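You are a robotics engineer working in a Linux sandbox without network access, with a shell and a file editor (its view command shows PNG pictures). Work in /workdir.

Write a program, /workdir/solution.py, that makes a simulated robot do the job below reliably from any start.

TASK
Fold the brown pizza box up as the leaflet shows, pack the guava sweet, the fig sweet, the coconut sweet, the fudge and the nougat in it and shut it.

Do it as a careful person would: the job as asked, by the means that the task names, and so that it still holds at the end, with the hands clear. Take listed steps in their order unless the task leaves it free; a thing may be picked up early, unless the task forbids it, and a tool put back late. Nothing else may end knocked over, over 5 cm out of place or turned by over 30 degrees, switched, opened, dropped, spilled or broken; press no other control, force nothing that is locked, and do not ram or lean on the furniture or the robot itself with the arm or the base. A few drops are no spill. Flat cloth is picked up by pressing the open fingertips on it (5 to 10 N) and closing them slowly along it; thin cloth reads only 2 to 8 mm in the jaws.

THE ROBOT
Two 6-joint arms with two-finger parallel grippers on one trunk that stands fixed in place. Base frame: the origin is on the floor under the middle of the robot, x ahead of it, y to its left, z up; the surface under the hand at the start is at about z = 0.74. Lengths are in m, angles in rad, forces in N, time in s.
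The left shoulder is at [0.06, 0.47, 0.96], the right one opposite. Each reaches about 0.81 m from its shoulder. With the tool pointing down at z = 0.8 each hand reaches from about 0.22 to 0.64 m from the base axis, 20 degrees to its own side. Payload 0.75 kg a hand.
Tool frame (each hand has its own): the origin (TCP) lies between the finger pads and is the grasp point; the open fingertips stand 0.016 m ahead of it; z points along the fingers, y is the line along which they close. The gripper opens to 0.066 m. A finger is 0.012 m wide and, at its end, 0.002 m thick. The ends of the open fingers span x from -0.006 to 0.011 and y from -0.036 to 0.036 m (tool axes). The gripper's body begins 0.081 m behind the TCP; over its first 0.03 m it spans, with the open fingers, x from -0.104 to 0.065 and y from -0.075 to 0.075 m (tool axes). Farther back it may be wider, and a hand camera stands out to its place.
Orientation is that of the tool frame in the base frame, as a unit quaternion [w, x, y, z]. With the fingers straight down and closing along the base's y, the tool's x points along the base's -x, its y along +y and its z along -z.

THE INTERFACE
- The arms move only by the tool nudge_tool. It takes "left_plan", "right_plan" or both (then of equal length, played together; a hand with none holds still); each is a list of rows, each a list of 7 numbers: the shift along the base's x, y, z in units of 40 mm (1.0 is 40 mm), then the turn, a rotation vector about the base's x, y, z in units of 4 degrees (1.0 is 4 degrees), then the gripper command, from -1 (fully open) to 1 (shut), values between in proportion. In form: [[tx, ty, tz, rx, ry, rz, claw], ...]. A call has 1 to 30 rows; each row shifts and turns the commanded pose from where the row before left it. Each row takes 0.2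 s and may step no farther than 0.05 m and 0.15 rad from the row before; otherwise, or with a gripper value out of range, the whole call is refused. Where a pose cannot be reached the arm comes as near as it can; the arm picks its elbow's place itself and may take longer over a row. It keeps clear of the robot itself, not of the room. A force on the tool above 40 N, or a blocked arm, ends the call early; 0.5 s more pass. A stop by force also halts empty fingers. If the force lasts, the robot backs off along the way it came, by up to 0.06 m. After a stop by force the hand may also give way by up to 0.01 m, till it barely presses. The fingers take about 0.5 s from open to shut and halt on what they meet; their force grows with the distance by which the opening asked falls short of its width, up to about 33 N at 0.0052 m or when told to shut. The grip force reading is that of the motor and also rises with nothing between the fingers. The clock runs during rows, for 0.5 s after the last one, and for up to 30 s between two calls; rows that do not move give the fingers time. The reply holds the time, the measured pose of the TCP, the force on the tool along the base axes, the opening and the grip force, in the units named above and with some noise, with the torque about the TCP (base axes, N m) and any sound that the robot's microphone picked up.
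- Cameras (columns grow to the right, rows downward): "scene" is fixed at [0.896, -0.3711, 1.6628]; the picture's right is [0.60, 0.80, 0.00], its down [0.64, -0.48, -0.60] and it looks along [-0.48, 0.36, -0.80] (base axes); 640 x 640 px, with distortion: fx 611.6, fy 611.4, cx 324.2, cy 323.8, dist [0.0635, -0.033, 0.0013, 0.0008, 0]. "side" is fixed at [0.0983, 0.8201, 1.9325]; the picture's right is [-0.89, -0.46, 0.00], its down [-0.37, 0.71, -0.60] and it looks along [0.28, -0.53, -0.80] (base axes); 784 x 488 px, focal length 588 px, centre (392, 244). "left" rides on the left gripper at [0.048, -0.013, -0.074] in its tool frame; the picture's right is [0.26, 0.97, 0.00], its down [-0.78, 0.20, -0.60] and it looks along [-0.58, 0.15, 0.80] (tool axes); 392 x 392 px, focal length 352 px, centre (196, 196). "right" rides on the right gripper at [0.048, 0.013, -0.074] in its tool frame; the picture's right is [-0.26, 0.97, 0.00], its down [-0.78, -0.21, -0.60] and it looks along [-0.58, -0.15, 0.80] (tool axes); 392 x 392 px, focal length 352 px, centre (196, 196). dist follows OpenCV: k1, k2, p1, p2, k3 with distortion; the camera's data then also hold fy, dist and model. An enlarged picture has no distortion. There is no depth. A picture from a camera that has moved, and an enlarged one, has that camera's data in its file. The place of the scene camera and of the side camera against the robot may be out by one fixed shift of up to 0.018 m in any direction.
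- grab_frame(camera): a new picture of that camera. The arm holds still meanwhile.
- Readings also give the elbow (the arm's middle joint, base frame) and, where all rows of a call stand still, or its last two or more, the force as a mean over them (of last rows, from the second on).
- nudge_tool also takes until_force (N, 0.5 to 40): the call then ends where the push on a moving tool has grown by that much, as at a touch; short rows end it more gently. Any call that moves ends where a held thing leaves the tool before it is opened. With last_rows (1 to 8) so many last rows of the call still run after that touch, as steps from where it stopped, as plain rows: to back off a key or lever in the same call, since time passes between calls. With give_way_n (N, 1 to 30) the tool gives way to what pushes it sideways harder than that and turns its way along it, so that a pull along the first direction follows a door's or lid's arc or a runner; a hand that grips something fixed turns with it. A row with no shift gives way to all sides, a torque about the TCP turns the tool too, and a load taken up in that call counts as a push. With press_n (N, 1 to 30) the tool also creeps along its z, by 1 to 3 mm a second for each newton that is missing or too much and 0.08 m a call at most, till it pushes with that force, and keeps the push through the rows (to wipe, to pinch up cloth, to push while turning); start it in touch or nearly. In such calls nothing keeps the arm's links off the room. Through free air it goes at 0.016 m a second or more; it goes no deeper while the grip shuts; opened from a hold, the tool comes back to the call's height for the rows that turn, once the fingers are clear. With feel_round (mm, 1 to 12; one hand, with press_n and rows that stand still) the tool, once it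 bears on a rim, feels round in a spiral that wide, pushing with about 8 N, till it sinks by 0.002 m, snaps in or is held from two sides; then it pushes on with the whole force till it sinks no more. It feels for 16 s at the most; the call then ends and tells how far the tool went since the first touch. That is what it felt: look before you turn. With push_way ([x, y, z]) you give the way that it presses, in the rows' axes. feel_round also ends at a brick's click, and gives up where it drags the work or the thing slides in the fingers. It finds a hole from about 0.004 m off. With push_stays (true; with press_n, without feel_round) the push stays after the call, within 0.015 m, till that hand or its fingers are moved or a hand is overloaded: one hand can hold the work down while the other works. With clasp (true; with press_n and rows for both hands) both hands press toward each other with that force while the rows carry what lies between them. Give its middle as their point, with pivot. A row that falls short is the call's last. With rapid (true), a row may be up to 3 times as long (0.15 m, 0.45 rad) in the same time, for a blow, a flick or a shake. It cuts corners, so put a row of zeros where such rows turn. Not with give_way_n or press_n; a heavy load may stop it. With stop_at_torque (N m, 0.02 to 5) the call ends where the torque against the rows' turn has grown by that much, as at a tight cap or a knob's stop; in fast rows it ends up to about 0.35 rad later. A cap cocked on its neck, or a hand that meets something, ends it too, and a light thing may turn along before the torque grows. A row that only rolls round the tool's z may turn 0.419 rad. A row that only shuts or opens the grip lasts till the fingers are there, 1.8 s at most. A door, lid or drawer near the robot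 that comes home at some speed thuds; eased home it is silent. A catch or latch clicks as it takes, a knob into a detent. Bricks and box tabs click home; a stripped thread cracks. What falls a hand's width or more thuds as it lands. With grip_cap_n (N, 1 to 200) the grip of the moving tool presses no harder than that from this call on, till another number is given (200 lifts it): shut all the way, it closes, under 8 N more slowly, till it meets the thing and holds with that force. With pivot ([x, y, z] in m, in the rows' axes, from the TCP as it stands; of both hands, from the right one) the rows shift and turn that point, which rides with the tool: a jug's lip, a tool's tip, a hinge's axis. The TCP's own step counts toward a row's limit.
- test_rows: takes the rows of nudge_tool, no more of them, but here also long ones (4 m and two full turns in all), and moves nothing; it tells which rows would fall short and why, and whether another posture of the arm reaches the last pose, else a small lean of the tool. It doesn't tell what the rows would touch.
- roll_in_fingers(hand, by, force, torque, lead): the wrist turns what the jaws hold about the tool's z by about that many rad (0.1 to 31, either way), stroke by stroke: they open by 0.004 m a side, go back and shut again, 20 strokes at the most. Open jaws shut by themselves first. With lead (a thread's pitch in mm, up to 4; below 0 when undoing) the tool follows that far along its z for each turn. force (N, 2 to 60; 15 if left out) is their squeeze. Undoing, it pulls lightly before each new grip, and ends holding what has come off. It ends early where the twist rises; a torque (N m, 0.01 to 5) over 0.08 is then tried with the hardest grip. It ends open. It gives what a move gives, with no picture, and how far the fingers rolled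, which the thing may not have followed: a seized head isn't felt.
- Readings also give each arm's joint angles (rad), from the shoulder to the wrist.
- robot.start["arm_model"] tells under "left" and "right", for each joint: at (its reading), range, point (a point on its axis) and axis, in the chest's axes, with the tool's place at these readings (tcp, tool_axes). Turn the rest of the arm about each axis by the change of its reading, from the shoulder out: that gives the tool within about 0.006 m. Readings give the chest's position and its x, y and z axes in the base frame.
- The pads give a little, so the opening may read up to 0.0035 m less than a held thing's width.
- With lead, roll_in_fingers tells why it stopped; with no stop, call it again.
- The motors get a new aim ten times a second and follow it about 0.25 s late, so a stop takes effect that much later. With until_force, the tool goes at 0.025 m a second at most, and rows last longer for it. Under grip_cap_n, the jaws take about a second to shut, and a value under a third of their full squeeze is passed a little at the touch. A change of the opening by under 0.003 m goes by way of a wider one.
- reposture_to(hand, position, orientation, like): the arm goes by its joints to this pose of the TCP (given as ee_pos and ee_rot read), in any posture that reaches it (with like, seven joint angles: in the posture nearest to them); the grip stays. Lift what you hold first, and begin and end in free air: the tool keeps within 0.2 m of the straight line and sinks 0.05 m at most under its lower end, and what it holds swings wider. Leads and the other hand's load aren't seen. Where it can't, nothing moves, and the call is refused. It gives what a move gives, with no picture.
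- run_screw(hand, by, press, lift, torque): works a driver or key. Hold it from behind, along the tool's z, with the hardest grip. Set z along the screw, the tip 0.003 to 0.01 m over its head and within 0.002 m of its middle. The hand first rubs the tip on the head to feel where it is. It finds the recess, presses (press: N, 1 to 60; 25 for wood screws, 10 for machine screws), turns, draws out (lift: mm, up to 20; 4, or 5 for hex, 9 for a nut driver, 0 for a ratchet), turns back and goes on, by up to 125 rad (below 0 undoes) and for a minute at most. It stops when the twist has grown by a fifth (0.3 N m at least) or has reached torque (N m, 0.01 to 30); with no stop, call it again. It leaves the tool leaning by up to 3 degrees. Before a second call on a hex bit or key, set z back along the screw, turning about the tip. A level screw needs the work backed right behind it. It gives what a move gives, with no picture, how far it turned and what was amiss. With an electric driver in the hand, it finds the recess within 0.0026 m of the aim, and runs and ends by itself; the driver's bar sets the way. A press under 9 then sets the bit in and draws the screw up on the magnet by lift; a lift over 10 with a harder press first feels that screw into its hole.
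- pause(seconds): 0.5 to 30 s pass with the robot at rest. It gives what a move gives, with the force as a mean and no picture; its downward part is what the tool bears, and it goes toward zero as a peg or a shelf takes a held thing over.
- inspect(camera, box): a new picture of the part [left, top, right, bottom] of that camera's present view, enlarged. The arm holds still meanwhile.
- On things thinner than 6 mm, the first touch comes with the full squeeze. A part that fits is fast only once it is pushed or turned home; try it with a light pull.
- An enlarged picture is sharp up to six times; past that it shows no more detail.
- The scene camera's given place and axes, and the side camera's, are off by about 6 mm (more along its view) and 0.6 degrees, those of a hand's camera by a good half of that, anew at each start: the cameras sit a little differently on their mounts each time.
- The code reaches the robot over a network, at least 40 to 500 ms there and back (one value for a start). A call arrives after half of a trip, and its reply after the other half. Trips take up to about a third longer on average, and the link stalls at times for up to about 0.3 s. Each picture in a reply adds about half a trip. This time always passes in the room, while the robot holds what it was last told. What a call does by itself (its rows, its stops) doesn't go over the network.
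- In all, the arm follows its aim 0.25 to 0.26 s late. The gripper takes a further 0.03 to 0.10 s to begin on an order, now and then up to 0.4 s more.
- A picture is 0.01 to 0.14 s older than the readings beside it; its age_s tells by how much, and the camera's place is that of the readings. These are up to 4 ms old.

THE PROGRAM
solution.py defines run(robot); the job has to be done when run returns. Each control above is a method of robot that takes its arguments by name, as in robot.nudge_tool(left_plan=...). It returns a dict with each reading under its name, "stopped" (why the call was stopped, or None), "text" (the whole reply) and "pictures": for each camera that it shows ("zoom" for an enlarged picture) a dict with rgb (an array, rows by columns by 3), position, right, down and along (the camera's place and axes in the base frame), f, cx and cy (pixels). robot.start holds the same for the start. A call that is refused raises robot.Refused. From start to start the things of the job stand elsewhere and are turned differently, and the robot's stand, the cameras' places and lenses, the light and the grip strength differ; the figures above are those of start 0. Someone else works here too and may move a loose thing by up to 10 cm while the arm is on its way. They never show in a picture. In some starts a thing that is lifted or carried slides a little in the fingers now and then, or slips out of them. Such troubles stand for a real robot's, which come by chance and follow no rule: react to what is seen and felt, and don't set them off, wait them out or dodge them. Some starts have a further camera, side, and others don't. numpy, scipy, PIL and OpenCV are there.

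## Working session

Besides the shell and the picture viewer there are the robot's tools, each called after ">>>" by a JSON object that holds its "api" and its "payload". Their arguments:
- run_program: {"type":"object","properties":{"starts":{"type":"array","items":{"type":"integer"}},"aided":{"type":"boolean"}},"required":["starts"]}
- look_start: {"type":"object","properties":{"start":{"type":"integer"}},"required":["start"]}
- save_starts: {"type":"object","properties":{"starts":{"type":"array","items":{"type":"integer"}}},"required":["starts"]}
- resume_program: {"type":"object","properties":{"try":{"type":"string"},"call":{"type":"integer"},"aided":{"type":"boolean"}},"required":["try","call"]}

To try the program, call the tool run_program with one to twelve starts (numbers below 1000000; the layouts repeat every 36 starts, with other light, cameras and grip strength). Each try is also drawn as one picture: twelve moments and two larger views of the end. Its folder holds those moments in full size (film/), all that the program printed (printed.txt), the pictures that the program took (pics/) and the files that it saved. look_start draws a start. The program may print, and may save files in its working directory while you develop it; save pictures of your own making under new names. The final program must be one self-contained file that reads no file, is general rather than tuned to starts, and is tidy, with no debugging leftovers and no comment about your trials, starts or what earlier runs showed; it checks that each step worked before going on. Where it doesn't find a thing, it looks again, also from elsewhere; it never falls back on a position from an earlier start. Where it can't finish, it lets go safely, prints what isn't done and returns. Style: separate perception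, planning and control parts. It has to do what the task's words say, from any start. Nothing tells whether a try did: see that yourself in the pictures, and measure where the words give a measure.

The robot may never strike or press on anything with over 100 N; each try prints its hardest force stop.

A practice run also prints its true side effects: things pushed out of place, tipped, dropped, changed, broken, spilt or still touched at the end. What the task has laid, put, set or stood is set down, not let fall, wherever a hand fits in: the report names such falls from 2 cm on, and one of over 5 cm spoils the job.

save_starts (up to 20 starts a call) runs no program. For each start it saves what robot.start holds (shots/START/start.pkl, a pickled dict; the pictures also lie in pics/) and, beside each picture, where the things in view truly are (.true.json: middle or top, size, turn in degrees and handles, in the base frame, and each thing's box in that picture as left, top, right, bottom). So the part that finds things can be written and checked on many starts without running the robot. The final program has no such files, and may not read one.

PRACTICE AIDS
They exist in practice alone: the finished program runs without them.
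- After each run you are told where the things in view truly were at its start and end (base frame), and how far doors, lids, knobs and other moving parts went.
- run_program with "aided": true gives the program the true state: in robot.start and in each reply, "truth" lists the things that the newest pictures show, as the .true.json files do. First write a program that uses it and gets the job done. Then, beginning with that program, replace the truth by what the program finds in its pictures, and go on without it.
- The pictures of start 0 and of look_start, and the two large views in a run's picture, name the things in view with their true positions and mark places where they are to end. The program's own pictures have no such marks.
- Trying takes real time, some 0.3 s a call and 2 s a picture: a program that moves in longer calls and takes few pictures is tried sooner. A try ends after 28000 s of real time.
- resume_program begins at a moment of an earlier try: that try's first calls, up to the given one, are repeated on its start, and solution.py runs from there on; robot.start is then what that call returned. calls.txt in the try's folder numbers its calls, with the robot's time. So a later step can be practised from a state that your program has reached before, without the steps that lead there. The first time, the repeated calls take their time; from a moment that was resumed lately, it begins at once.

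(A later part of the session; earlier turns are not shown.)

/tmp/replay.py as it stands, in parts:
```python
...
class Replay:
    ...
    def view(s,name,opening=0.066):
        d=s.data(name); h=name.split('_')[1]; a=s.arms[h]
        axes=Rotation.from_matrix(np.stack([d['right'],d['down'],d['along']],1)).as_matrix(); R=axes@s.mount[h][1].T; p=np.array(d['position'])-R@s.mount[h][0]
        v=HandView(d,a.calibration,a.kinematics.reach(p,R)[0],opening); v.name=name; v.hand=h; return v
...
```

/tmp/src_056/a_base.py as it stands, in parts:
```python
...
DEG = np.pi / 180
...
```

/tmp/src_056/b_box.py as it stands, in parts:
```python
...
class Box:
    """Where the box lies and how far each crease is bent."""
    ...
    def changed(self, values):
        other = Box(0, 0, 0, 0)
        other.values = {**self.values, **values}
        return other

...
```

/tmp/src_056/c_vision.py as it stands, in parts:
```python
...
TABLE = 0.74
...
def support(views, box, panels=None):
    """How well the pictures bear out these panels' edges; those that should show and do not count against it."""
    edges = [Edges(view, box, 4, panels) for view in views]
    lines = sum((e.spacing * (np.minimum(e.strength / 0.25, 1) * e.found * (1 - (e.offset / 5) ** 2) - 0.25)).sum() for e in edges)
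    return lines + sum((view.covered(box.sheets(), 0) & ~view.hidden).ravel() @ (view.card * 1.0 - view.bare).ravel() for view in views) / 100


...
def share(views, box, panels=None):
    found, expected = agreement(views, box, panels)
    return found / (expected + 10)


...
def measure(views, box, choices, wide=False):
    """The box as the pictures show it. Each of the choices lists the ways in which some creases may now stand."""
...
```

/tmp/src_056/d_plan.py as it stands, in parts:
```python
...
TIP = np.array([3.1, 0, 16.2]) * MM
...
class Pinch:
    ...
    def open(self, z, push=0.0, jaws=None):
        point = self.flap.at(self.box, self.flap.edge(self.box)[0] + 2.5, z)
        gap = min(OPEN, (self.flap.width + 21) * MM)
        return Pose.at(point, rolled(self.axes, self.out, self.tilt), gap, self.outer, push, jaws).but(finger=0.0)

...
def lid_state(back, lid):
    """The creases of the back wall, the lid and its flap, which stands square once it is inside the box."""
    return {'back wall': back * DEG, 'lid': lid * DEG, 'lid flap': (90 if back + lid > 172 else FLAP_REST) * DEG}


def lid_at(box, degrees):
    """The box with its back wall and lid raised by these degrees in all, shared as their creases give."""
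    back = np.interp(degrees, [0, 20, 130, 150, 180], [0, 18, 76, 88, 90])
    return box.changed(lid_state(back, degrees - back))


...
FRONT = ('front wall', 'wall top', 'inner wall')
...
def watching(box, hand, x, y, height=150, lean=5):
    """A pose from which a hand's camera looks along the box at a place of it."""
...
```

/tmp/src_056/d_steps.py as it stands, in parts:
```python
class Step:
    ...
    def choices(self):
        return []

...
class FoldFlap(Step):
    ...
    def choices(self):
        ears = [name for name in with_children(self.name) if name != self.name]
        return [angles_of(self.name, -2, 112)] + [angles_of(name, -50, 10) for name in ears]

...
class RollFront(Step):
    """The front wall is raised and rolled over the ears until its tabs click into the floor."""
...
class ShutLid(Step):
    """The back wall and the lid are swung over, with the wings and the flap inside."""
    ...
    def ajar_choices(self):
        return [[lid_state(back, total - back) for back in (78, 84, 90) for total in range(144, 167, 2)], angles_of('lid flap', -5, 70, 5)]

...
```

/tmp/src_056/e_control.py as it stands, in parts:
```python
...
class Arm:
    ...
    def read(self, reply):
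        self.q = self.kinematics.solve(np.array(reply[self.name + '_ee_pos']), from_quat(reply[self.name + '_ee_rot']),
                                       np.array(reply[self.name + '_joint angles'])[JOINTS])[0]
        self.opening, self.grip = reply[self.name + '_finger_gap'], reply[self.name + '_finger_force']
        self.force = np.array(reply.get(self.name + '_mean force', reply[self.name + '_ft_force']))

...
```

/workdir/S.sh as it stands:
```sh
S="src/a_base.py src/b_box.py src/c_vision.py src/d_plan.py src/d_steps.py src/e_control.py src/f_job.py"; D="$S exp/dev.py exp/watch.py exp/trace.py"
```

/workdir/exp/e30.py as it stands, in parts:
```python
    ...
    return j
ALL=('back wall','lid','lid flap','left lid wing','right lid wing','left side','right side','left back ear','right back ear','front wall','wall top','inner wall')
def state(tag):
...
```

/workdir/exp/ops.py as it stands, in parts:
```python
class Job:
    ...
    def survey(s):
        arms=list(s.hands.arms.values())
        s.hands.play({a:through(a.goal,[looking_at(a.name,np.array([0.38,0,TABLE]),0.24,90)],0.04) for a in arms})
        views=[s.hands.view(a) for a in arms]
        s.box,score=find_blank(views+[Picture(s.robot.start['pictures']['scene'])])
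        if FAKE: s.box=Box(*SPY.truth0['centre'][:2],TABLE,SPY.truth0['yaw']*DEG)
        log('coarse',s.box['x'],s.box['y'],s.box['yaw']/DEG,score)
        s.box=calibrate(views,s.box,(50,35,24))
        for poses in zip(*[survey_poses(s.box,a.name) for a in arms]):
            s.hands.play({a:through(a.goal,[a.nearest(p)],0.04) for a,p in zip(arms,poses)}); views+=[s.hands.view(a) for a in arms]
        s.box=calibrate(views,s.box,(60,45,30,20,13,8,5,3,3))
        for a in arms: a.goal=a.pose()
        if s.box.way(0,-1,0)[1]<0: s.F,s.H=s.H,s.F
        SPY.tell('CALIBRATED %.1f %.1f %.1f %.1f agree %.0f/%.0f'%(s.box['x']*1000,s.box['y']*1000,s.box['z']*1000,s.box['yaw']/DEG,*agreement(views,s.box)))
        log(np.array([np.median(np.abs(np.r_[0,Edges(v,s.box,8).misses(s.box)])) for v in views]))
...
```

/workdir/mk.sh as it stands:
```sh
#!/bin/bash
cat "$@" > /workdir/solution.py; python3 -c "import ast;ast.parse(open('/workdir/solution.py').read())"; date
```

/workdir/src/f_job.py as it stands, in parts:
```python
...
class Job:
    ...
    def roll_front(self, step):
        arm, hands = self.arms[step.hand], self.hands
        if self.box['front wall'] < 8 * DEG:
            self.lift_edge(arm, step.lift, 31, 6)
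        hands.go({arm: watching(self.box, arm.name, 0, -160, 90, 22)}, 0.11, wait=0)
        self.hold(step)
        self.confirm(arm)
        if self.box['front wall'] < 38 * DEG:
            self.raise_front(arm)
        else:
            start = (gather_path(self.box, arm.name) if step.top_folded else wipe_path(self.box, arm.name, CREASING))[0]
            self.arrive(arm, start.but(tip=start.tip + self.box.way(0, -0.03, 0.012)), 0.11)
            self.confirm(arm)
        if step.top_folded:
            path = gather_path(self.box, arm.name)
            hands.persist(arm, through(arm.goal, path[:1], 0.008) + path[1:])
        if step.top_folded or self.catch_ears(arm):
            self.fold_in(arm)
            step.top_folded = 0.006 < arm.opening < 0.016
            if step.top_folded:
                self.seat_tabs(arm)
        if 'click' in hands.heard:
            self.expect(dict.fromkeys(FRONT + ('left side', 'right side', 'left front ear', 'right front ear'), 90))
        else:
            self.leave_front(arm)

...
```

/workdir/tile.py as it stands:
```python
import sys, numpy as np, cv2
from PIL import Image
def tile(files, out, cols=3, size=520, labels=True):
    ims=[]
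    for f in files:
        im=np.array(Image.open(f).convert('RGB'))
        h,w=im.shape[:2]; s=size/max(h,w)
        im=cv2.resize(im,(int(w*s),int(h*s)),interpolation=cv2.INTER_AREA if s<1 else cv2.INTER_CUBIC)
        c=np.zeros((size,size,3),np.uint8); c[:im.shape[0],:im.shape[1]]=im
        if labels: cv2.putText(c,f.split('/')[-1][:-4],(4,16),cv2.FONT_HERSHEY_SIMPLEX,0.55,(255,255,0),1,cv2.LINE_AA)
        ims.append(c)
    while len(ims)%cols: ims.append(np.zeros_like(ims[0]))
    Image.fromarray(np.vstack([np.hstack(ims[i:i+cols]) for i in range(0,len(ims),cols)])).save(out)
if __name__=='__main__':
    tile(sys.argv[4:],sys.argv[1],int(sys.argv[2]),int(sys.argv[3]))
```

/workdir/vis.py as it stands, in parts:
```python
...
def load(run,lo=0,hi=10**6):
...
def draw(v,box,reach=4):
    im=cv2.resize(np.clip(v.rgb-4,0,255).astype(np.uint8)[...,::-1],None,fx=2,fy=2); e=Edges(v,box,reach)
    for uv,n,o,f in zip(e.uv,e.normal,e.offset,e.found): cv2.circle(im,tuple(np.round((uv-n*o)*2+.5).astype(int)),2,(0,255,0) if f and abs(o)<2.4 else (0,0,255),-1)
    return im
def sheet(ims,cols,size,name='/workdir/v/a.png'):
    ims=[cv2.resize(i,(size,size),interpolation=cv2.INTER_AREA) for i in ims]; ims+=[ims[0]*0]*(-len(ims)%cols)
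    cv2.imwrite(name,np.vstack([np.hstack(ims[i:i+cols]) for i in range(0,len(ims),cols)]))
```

View /workdir/v/a.png

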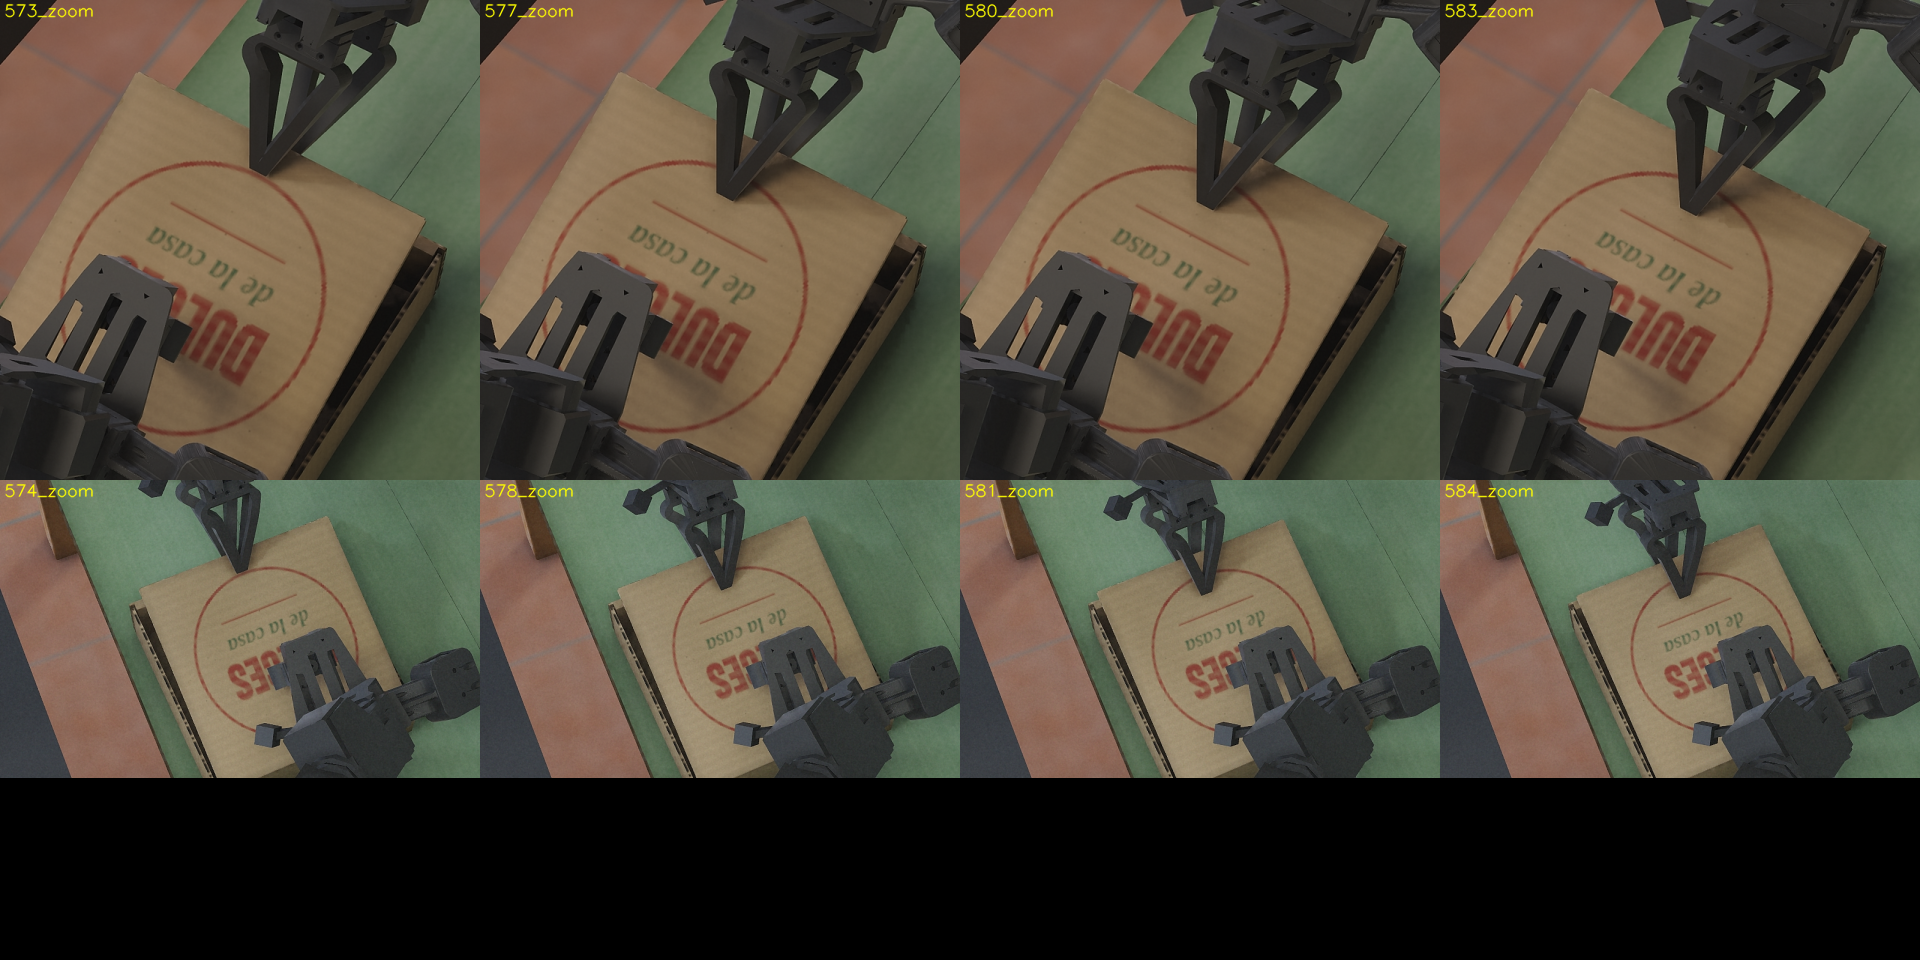

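```bash
cd /workdir; python3 - <<'EOF'
import json,numpy as np
def p(run,n): return np.array(json.load(open(f'/workdir/runs/{run}/pics/{n}.json'))['position'])*1000
o,m='056_start149','058_start149'
for a,b in(('556_left','566_left'),('565_left','599_left'),('566_right','600_right'),('544_left','553_left')): print(a,(p(o,a)-p(m,b)).round(1))
for n in('556_left','577_left','597_left','621_left','645_left'): print(n,(p(o,n)-p(m,'566_left')).round(1))
for n in('565_left','585_left','606_left','628_left','654_left'): print(n,(p(o,n)-p(m,'599_left')).round(1))
EOF
sed -i 's/^CH=4/CH=0/' exp/e30.py; . ./S.sh; ./mk.sh $D exp/e30.py
```

```text
556_left [1.2 0.5 3.2]
565_left [-1.8  1.   2.6]
566_right [3.3 1.8 0.1]
544_left [2.1 6.9 1. ]
556_left [1.2 0.5 3.2]
577_left [1.1 0.7 0.8]
597_left [12.  -3.6  0.1]
621_left [15.1  0.2  2.4]
645_left [ 14.6 -10.4  -0.1]
565_left [-1.8  1.   2.6]
585_left [4.8 0.1 0.3]
606_left [16.2  1.3  0.7]
628_left [11.6  3.2  0.8]
654_left [ 9.6 -4.3  0.3]
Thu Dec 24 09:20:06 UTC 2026
```

>>> {"api": "resume_program", "payload": {"try": "056_start149", "call": 493, "aided": true}}

```text
start 149: the program ran to its end; ended at 1108 s after 30 calls; force stops 0; side effects: none; picture: runs/059_start149/film.png
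truly, at the start (base frame, m): brown pizza box middle [0.42, 0.145, 0.741], turned 171.0 degrees; guava sweet middle [0.487, 0.506, 0.753], turned 39.0 degrees; brown pizza box inside top [0.42, 0.143, 0.743], turned 171.0 degrees; fig sweet middle [0.573, 0.326, 0.754], turned 175.0 degrees; coconut sweet middle [0.626, 0.254, 0.751], turned -77.0 degrees; fudge middle [0.572, -0.115, 0.752], turned -159.0 degrees; nougat middle [0.431, -0.278, 0.752], turned -150.0 degrees; brown pizza box inner wall middle [0.447, 0.318, 0.741], turned to 0.0 degrees (shut 90.0, open 0.0); brown pizza box lid middle [0.385, -0.089, 0.741], turned to 0.0 degrees (shut 90.0, open 0.0); brown pizza box wall top middle [0.443, 0.292, 0.741], turned to -0.0 degrees (shut 90.0, open 0.0); brown pizza box right lid wing middle [0.28, -0.076, 0.741], turned to 0.0 degrees (shut 90.0, open 0.0); brown pizza box front wall middle [0.438, 0.265, 0.741], turned to -0.0 degrees (shut 90.0, open 0.0); brown pizza box back wall middle [0.402, 0.026, 0.741], turned to -0.0 degrees (shut 90.0, open 0.0); brown pizza box right back ear middle [0.288, 0.043, 0.741], turned to 0.0 degrees (shut 90.0, open 0.0); brown pizza box left front ear middle [0.553, 0.249, 0.741], turned to -0.0 degrees (shut 90.0, open 0.0); brown pizza box lid flap middle [0.369, -0.198, 0.741], turned to 0.0 degrees (shut 90.0, open 0.0)
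truly, at the end (base frame, m): brown pizza box middle [0.373, 0.015, 0.741], turned -179.0 degrees; guava sweet middle [0.33, 0.057, 0.756], turned 1.0 degrees; brown pizza box inside top [0.373, 0.013, 0.743], turned -179.0 degrees; fig sweet middle [0.413, 0.058, 0.757], turned -178.0 degrees; coconut sweet middle [0.376, 0.011, 0.754], turned 1.0 degrees; fudge middle [0.418, -0.037, 0.755], turned -178.0 degrees; nougat middle [0.331, -0.042, 0.755], turned -178.0 degrees; brown pizza box wall top middle [0.371, 0.109, 0.79], turned to 87.6 degrees (shut 90.0, open 0.0); brown pizza box front wall middle [0.371, 0.112, 0.766], turned to 89.4 degrees (shut 90.0, open 0.0); brown pizza box inner wall middle [0.371, 0.105, 0.766], turned to 91.5 degrees (shut 90.0, open 0.0); brown pizza box lid flap middle [0.371, 0.101, 0.763], turned to 86.1 degrees (shut 90.0, open 0.0); brown pizza box lid middle [0.373, 0.009, 0.786], turned to 93.8 degrees (shut 90.0, open 0.0); brown pizza box right side middle [0.282, 0.013, 0.766], turned to 90.1 degrees (shut 90.0, open 0.0); brown pizza box right lid wing middle [0.29, 0.009, 0.768], turned to 101.6 degrees (shut 90.0, open 0.0); brown pizza box back wall middle [0.376, -0.082, 0.766], turned to 88.3 degrees (shut 90.0, open 0.0); brown pizza box right back ear middle [0.311, -0.08, 0.765], turned to 89.5 degrees (shut 90.0, open 0.0)
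truly, parts that move: brown pizza box inner wall turns from 90 (shut) to 0 (open) degrees: 0 at the start, 0 to 91.5 on the way, 91.5 at the end; brown pizza box lid turns from 90 (shut) to 0 (open) degrees: 0 at the start, 0 to 93.9 on the way, 93.8 at the end; brown pizza box wall top turns from 90 (shut) to 0 (open) degrees: -0 at the start, -0 to 87.7 on the way, 87.6 at the end; brown pizza box right lid wing turns from 90 (shut) to 0 (open) degrees: 0 at the start, 0 to 101.6 on the way, 101.6 at the end; brown pizza box front wall turns from 90 (shut) to 0 (open) degrees: -0 at the start, -0 to 89.4 on the way, 89.4 at the end; brown pizza box back wall turns from 90 (shut) to 0 (open) degrees: -0 at the start, -0 to 90.5 on the way, 88.3 at the end; brown pizza box right back ear turns from 90 (shut) to 0 (open) degrees: 0 at the start, 0 to 90 on the way, 89.5 at the end; brown pizza box left front ear turns from 90 (shut) to 0 (open) degrees: -0 at the start, -0 to -0 on the way, -0 at the end
```

```bash
cd /workdir; cat $(ls -d runs/* | tail -1)/log.txt | cut -c1-230
```

```text
{'name': 'brown pizza box', 'centre': [0.374, 0.02, 0.741], 'size': [0.183, 0.193, 0.003], 'yaw': -178.0, 'tilt': 0, 'foot_top_z': [0.74, 0.743]}
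    5 start 42/29/57/101/102/0/0/0/86/89/88/91 d [-0.2 -8.2] 0.5  front [-287.7  246.7] [-287.1  246.9] off [ 0.8 -0.3  0.1] F [ 1. -0. -1.] rear [366.3 245.5] [365.6 245.8] [ 3.  0. -2.]
  LID seen #9 t1041 42/29/57/101/102 lid@ [151. 122.] at 374,10,-179 err -0,-10,-1 fl58
 ov #9 t1041 at 374,10,-179 err -0,-10,-1 sh0.48 BW 56(42) lid 16(29) LF 58(57)
MARK up 9
    11 tuck_f 41/29/57/101/102/90/90/87/86/89/88/92 d [-0.1 -4.7] 0.8  front [-100.    31.9] [-100.    31.9] off [-1.8 -0.8  0.9] F [ 1. -0.  0.] rear [369.4 241.9] [369.8 242.2] [-2. -1. -0.]
    16 tuck_f 90/66/57/101/102/90/90/90/90/89/88/92 d [-0.1 -3.7] -0.2  front [-99.5  32.9] [-99.5  32.9] off [-2.1 -0.4  1.9] F [ 0. -0. -0.] rear [99.4 38.5] [43.3 72.3] [-2. -1.  0.]
  LID hold_ #17 t1070 90/66/57/101/102 lid@ [ 8. 88.] at 374,10,-179 err -0,-4,0 fl58
    18 tuck_f 90/66/57/101/102/90/90/90/90/89/88/92 d [-0.1 -3.7] -0.2  front [-102.1  199.7] [-152.2  157.5] off [ 0.2 -0.2 -0.4] F [-2.  1.  0.] rear [99.3 38.2] [43.1 72.1] [-3. -1.  0.]
   tuck 18 90/66/57 y-4 [-127.  179.]
   ajar at 373,5,-179 err -1,-9,0 BW 90(90) lid 70(66) LF 35(57) sh0.52
    20 tuck_f 90/66/57/101/102/90/90/90/90/89/88/92 d [-1.5 -8.8] -0.1  front [-83.9 149.3] [-110.1  127.2] off [-1.5  0.8  1.4] F [-2.  1.  0.] rear [94.2 38.4] [38.1 72.1] [-2.  1.  0.]
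   tuck 20 90/66/57 y-9 [-97. 138.]
    23 tuck_f 88/94/86/101/102/90/90/90/90/89/88/92 d [-0.5 -9.8] -0.1  front [-58.8  45.6] [-117.7   24.5] off [ 3.7 -3.1 -5.3] F [0. 1. 6.] rear [92.3 39. ] [36.2 73. ] [ 0.  0. -0.]
   tuck 23 88/94/86 y-10 [-88.  35.] [64. 56.]
    24 tuck_f 88/94/86/101/102/90/90/90/90/89/88/92 d [-0.5 -9.8] -0.1  front [-100.9  171.4] [-159.2  150.3] off [ 0.3 -0.5 -1.7] F [ 0. -1. -4.] rear [92.3 39.1] [36.2 73.1] [ 1. -0. -1.]
   tuck 24 88/94/86 y-10 [-130.  161.]
    25 tuck_f 88/94/86/101/102/90/90/90/90/89/88/92 d [-0.5 -9.8] -0.1  front [-100.8  174. ] [-159.   152.7] off [-0.5 -0.3  0.8] F [-0.  1. -3.] rear [279.6  35.4] [239.   86.9] [-6. -1. -5.]
   tuck 25 88/94/86 y-10 [259.  61.]
  LID tuck_ #26 t1095 88/94/86/101/102 lid@ [-4. 47.] at 373,5,-179 err -0,-10,0 fl90
  LID seen #30 t1100 88/94/86/101/102 lid@ [-4. 47.] at 371,5,-179 err -2,-10,0 fl90
 ov #30 t1100 at 371,5,-179 err -2,-10,0 sh0.48 BW 91(88) lid 86(94) LF 90(86)
    30 end 88/94/86/101/102/90/90/90/90/89/88/92 d [-2.3 -9.6] -0.1  front [-279.6  245.8] [-279.6  245.8] off [0.4 0.8 1.7] F [ 2.  0. -0.] rear [369.8 243.9] [370.  243.7] [-3.  0.  3.]
```

```bash
cd /workdir; sed -n 58,154p src/d_steps.py; sed -n 530,620p src/f_job.py; ls runs/056_start149/pics/*.png | sed 's#.*/##; s/.png//' | tr '\n' ' '
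```

```text
class TuckEar(Step):
    """An ear of a side wall is swept inwards."""

    def __init__(self, box, side, end):
        self.name, self.wall = f'{side} {end} ear', side + ' side'
        self.hand, self.holder = hands_for(box)[::1 if end == 'front' else -1]
        self.goal, self.hold = (163, (0, 190, 15, 0.04, 18)) if end == 'front' else (168, (0, -120, -15, 0.04, 18))

    def done(self, box):
        return box[self.name] > 72 * DEG

    def choices(self):
        return [angles_of(self.wall, 60, 100), angles_of(self.name, -50, 110)]

    def poses(self, box):
        work = ear_path(box.changed({self.wall: np.pi / 2}), self.name, self.hand, [-58, 20, 90, self.goal], 0)
        return [(self.hand, pose) for pose in work] + [(self.holder, holding(box, self.holder, *self.hold))]


class TrueWall(Step):
    """A side wall is set nearly upright: leaning in, it stops the front wall's strip, and leaning out, it lifts its ear too high."""

    BEST = 86

    def __init__(self, box, side):
        self.hand, self.holder = hands_for(box)
        self.name, self.hold, self.aim, self.tries = side + ' side', (-35 * SIDES[side], 28, 35, 0.0, 20), 87.5, 0

    def done(self, box):
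        return self.BEST - 2.5 - self.tries / 2 < box[self.name] / DEG < self.BEST + 2.3 or self.tries > 4

    def next_aim(self, box):
        """Where the jaws are to set the wall, allowing for their play and for what came of the last try."""
        short = self.BEST - box[self.name] / DEG
        self.aim += np.clip(short, -5, 5) * bool(self.tries)
        self.tries += 1
        return np.clip(self.aim + 1.5 * np.sign(short), 78, 97)

    def choices(self):
        return [angles_of(self.name, 60, 100)]

    def poses(self, box):
        return [(self.hand, wall_pose(box, self.name, self.hand, 88, 48)), (self.holder, holding(box, self.holder, *self.hold))]


class RollFront(Step):
    """The front wall is raised and rolled over the ears until its tabs click into the floor."""

    name, hold, watch = 'front wall', (0, 38, 32, 0.016, 22), 130
    STATES = [(0, 0, 0), (0, 2, 10), (10, 8, 15), (25, 10, 15), (50, 10, 15), (50, 35, 18), (50, 30, 35), (50, 55, 20),
              (50, 55, 35), (50, 52, 63), (50, 40, 67), (50, 22, 62), (48, 30, 66), (48, 4, 76), (90, 85, 95)]

    def __init__(self, box):
        self.hand, self.holder = hands_for(box)
        self.lift, self.top_folded, self.presses_left = Flap('wall top', 0, 'inner wall'), False, 3

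    @staticmethod
    def rolled_in(box):
        return box['front wall'] > 78 * DEG and box['wall top'] + box['inner wall'] > 150 * DEG

    def done(self, box):
        return self.rolled_in(box) and self.presses_left <= 0

    def to_check_again(self, box):
        return [TrueWall(box, side) for side in SIDES if box['front wall'] > 38 * DEG and not self.rolled_in(box)]

    def choices(self):
        return [[dict(zip(FRONT, np.array(state) * DEG)) for state in self.STATES]]

    def poses(self, box):
        work = [Pinch(box, self.lift, self.hand, -3.3).open(0), astride(box, self.hand, -99, 7, 34, 0)]
        return [(self.hand, pose) for pose in work] + [(self.holder, holding(box, self.holder, *self.hold))]


class Pack(Step):
    """The sweets go into five places of the tray that leave room for the fingers and for the lid's wings."""

    name, watch, PLACES = 'packing', 250, [(41, -44), (-41, -44), (0, 4), (41, 52), (-41, 52)]

    def places(self, box, hand):
        return self.PLACES[::1 if hand == hands_for(box)[0] else -1]

    def poses(self, box):
        return [(hand, Pose(box.point(x, y, 10), leaning(box, hand, (0, 0), (0, 1))))
                for hand in hands_for(box) for x, y in self.places(box, hand)[:3]]

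    @staticmethod
    def holds(box, sweet):
        corners = box.local(sweet.corners())
        return (np.abs(corners[:, 0]) < 80).all() and (np.abs(corners[:, 1] - 8) < 82).all() and corners[:, 2].max() < 45

    def place_of(self, box, sweet):
        """The place of the tray in which a sweet lies, if any."""
        near = (place for place in self.PLACES if np.linalg.norm(box.local(sweet.foot)[:2] - place) < 20)
        return next(near, None) if self.holds(box, sweet) else None


    def carry(self, name, grip, target):
        """Takes a sweet to a place, and notes where it is then seen to lie if that is elsewhere."""
        try:
            self.take(name, grip)
        except Short:
            self.failed[name].append(grip)
            raise
        self.failed[name], grip = [], grip._replace(flip=False)
        try:
            self.put(grip, target)
        except Slip:
            self.sweets[name] = target.moved([*self.arms[grip.hand].pose().tip[:2], TABLE], target.yaw)
            raise
        placed = self.sweets[name]
        sweet = find_sweet(self.views_from({grip.hand: grip.lookout(placed).raised(0.02)}, 0), name, self.box, placed.foot)
        if sweet and np.linalg.norm(sweet.foot - placed.foot) > 0.012:
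            self.sweets[name] = sweet

    def park(self, name):
        def work():
            grip = self.sight(name)
            self.carry(name, grip, self.room.parking(self.sweets[name], grip, self.box, self.others(name)))

        for _ in range(4):
            if self.attempt(work):
                return

    def pack_one(self, name, step):
        """Packs a sweet, or first sets it down near its hand if it cannot be taken straight from above."""
        grip, others = self.sight(name), self.others(name)
        sweet, free = self.sweets[name], [each for each in step.places(self.box, grip.hand) if each not in self.packed.values()]
        if step.place_of(self.box, sweet) not in free:
            self.carry(name, grip, self.room.parking(sweet, grip, self.box, others) if grip.tilt or grip.across == 0
                       else sweet.moved(self.box.point(*free[0], 3), self.box['yaw']))
        place = step.place_of(self.box, self.sweets[name])
        if place in free:
            self.packed[name] = place

    def pack(self, steps):
        """Packs the sweets one by one, and sees to any again whose place turns out not to be in the tray."""
        step, self.box = steps[0], self.box.changed({'lid flap': FLAP_REST * DEG})
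        for _ in range(3):
            self.attempt(lambda: self.make_ready(steps, 0.0))
            for name in SWEETS:
                for _ in range(5):
                    if name not in self.packed:
                        self.attempt(lambda: self.pack_one(name, step))
            self.overview(step)
            self.packed = {name: place for name, place in self.packed.items() if step.holds(self.box, self.sweets[name])}
            if len(self.packed) == len(SWEETS):
                return

    def clear_hands(self):
        self.attempt(lambda: self.hands.go({arm: standby(hand) for hand, arm in self.arms.items()}, 0.15, grip_cap_n=FULL_GRIP))
000_left 000_right 000_scene 000_side 002_left 003_right 006_left 007_right 009_left 010_right 013_left 014_right 016_left 017_right 020_left 021_right 023_left 024_right 027_left 028_right 030_left 031_right 034_left 035_right 037_left 038_right 041_left 042_right 044_left 045_right 049_left 063_left 067_right 080_right 084_right 098_right 101_left 102_right 110_left 111_right 116_left 124_left 127_left 134_left 140_left 141_right 145_left 153_left 155_left 162_left 168_left 169_right 177_left 178_right 182_right 187_left 188_right 194_right 198_left 199_right 205_left 210_left 211_right 214_left 219_left 220_right 225_left 233_left 234_right 239_left 245_left 246_right 250_left 258_left 260_left 263_left 271_left 273_left 276_left 278_left 295_left 298_left 299_right 304_left 305_right 309_right 316_right 318_right 322_right 330_right 332_right 338_right 344_left 345_right 349_right 356_right 358_right 366_left 367_right 373_right 379_left 380_right 386_right 392_left 393_right 396_right 403_right 405_right 409_right 414_left 415_right 422_left 423_right 425_left 431_right 437_left 440_left 445_right 451_left 455_left 469_left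 473_left 479_right 486_left 488_right 493_left 500_right 504_right 512_left 518_right 520_left 521_right 525_right 532_left 533_right 544_left 545_right 556_left 565_left 566_right 577_left 585_left 586_right 597_left 606_left 607_right 609_left 610_right 621_left 628_left 629_right 631_left 632_right 635_left 636_right 645_left 654_left 655_right 
```

```bash
cd /workdir; P=runs/056_start149/pics; python3 tile.py v/b.png 6 320 $P/295_left.png $P/298_left.png $P/299_right.png $P/304_left.png $P/305_right.png $P/344_left.png $P/345_right.png $P/366_left.png $P/367_right.png $P/379_left.png $P/380_right.png $P/392_left.png $P/393_right.png $P/414_left.png $P/415_right.png $P/422_left.png $P/423_right.png $P/520_left.png $P/521_right.png $P/532_left.png $P/533_right.png $P/500_right.png $P/512_left.png $P/525_right.png
cat > /tmp/r149c.py <<'EOF'
exec(open('/tmp/replay.py').read())
R=Replay('056_start149'); C=pickle.load(open('/tmp/cal149.pkl','rb'))
for h,a in R.arms.items(): a.calibration.values=C['cal'][h]
def aim(n):
    v=R.view(n); p,Rm=v.tool; return (p+Rm@TIP)*1000
for n in '298_left 304_left 344_left 366_left 379_left 392_left 414_left 422_left 520_left 532_left 544_left 565_left 585_left 606_left 628_left 654_left'.split(): print(n,aim(n))
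b=Box(0.4,0,TABLE,np.pi); print(watching(b,'left',0,-60,150,5).tip*1000, watching(b,'left',0,-60,240,5).tip*1000)
EOF
python3 /tmp/r149c.py
```

```text
298_left [372.3 243.8 893.4]
304_left [360.6 261.8 892.6]
344_left [367.8 262.  893.9]
366_left [393.5 264.5 894.7]
379_left [393.8 269.  894.7]
392_left [370.4 264.6 895.2]
414_left [373.8 270.  896.3]
422_left [342.8 221.2 897.2]
520_left [335.1 221.6 893.3]
532_left [317.9 295.6 985.1]
544_left [318.8 298.3 984.4]
565_left [314.4 287.  986.8]
585_left [320.4 286.1 984.4]
606_left [331.2 286.8 985. ]
628_left [327.4 289.3 984.8]
654_left [326.5 281.8 984.7]
[367.8 202.6 894.1] [349.7 280.7 984.1]
```

View /workdir/v/b.png

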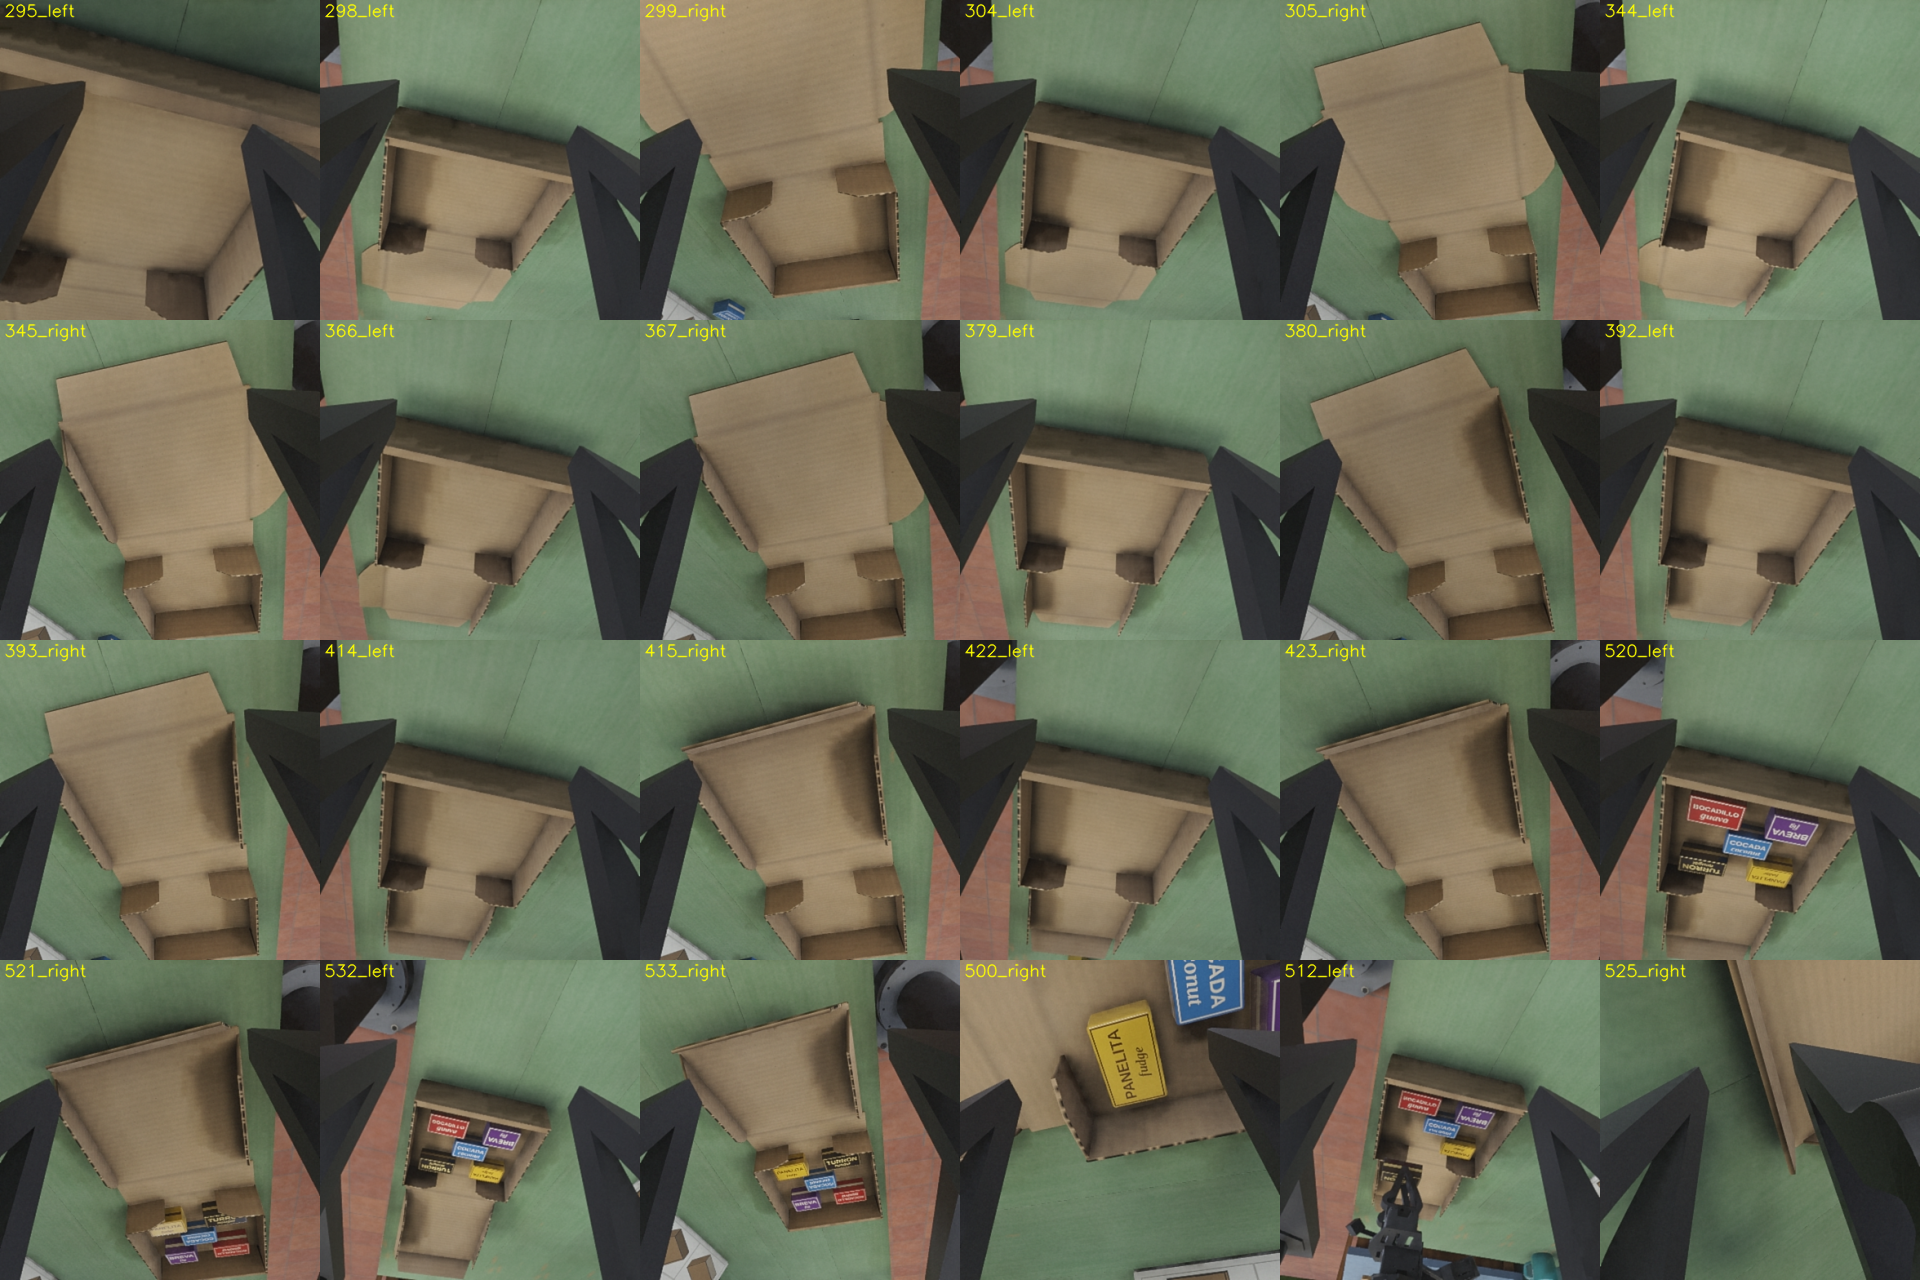

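```bash
cd /workdir; nproc; cat > /tmp/r149d.py <<'EOF'
exec(open('/tmp/replay.py').read())
R=Replay('056_start149'); C=pickle.load(open('/tmp/cal149.pkl','rb'))
for h,a in R.arms.items(): a.calibration.values=C['cal'][h]
box=Box(0,0,0,0).changed(C['box']).changed(dict(x=0.405,y=0.041,yaw=180*DEG))
box=box.changed({n:90*DEG for n in FRONT+('left side','right side','left front ear','right front ear')}).changed({n:86*DEG for n in('left back ear','right back ear')})
def show(tag,b,vs,names=('back wall','lid','lid flap')): print(tag,'%.1f %.1f %.1f'%(b['x']*1000,b['y']*1000,b['yaw']/DEG),{n:round(b[n]/DEG) for n in names},'sh %.2f'%share(vs,b),flush=True)
def measured(vs,box,ch):
    b=measure(vs,box,ch)
    if share(vs,b)<0.55: b=max(b,measure(vs,box,ch,wide=True),key=lambda e:support(vs,e))
    return b
vs=[R.view('298_left'),R.view('299_right')]; box=measured(vs,box,RollFront(box).choices()); show('front',box,vs,FRONT); ims=[draw(v,box) for v in vs]
box=box.changed({'left lid wing':101*DEG,'right lid wing':101*DEG,'lid flap':58*DEG,'x':0.372,'y':0.018})
vs=[R.view('520_left'),R.view('521_right')]; box=measured(vs,box,[]); show('packed',box,vs); ims+=[draw(v,box) for v in vs]
st=ShutLid(box)
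vs=[R.view('532_left'),R.view('533_right')]; box=measured(vs,lid_at(box,18),st.choices()); show('lifted',box,vs); ims+=[draw(v,box) for v in vs]
box=box.changed(lid_state(50,28)); pickle.dump(dict(C,box=box.values),open('/tmp/st149_before.pkl','wb'))
for names in (['544_left','545_right'],['556_left'],['565_left','566_right'],['577_left'],['585_left','586_right'],['597_left'],['606_left','607_right','609_left','610_right'],['621_left']):
    vs=[R.view(n) for n in names]
    if len(vs)>1: box=b=measured(vs,box,st.choices())
    else: b=measure(vs,lid_at(box,156),st.ajar_choices()); box=lid_at(b,180)
    show(names[0],b,vs); ims+=[draw(v,b) for v in vs]
sheet(ims[:12],4,490)
EOF
time python3 /tmp/r149d.py
```

```text
2
front 402.8 37.4 178.7 {'front wall': 90, 'wall top': 85, 'inner wall': 94} sh 0.72
packed 372.2 15.7 181.6 {'back wall': 0, 'lid': 0, 'lid flap': 58} sh 0.60
lifted 374.1 18.1 181.1 {'back wall': 15, 'lid': 0, 'lid flap': 58} sh 0.64
544_left 374.2 14.0 181.4 {'back wall': 55, 'lid': 15, 'lid flap': 58} sh 0.45
556_left 373.2 8.3 181.5 {'back wall': 91, 'lid': 68, 'lid flap': 40} sh 0.47
565_left 373.7 11.3 180.9 {'back wall': 66, 'lid': 35, 'lid flap': 58} sh 0.45
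577_left 377.1 8.4 180.6 {'back wall': 90, 'lid': 60, 'lid flap': 60} sh 0.57
585_left 381.1 9.8 180.7 {'back wall': 71, 'lid': 31, 'lid flap': 58} sh 0.51
597_left 384.4 7.6 180.9 {'back wall': 91, 'lid': 64, 'lid flap': 58} sh 0.47
606_left 387.7 16.0 181.5 {'back wall': 54, 'lid': 50, 'lid flap': 58} sh 0.46
621_left 388.5 17.0 182.9 {'back wall': 84, 'lid': 73, 'lid flap': 66} sh 0.50
real	0m40.285s
user	1m10.535s
sys	0m0.168s
```

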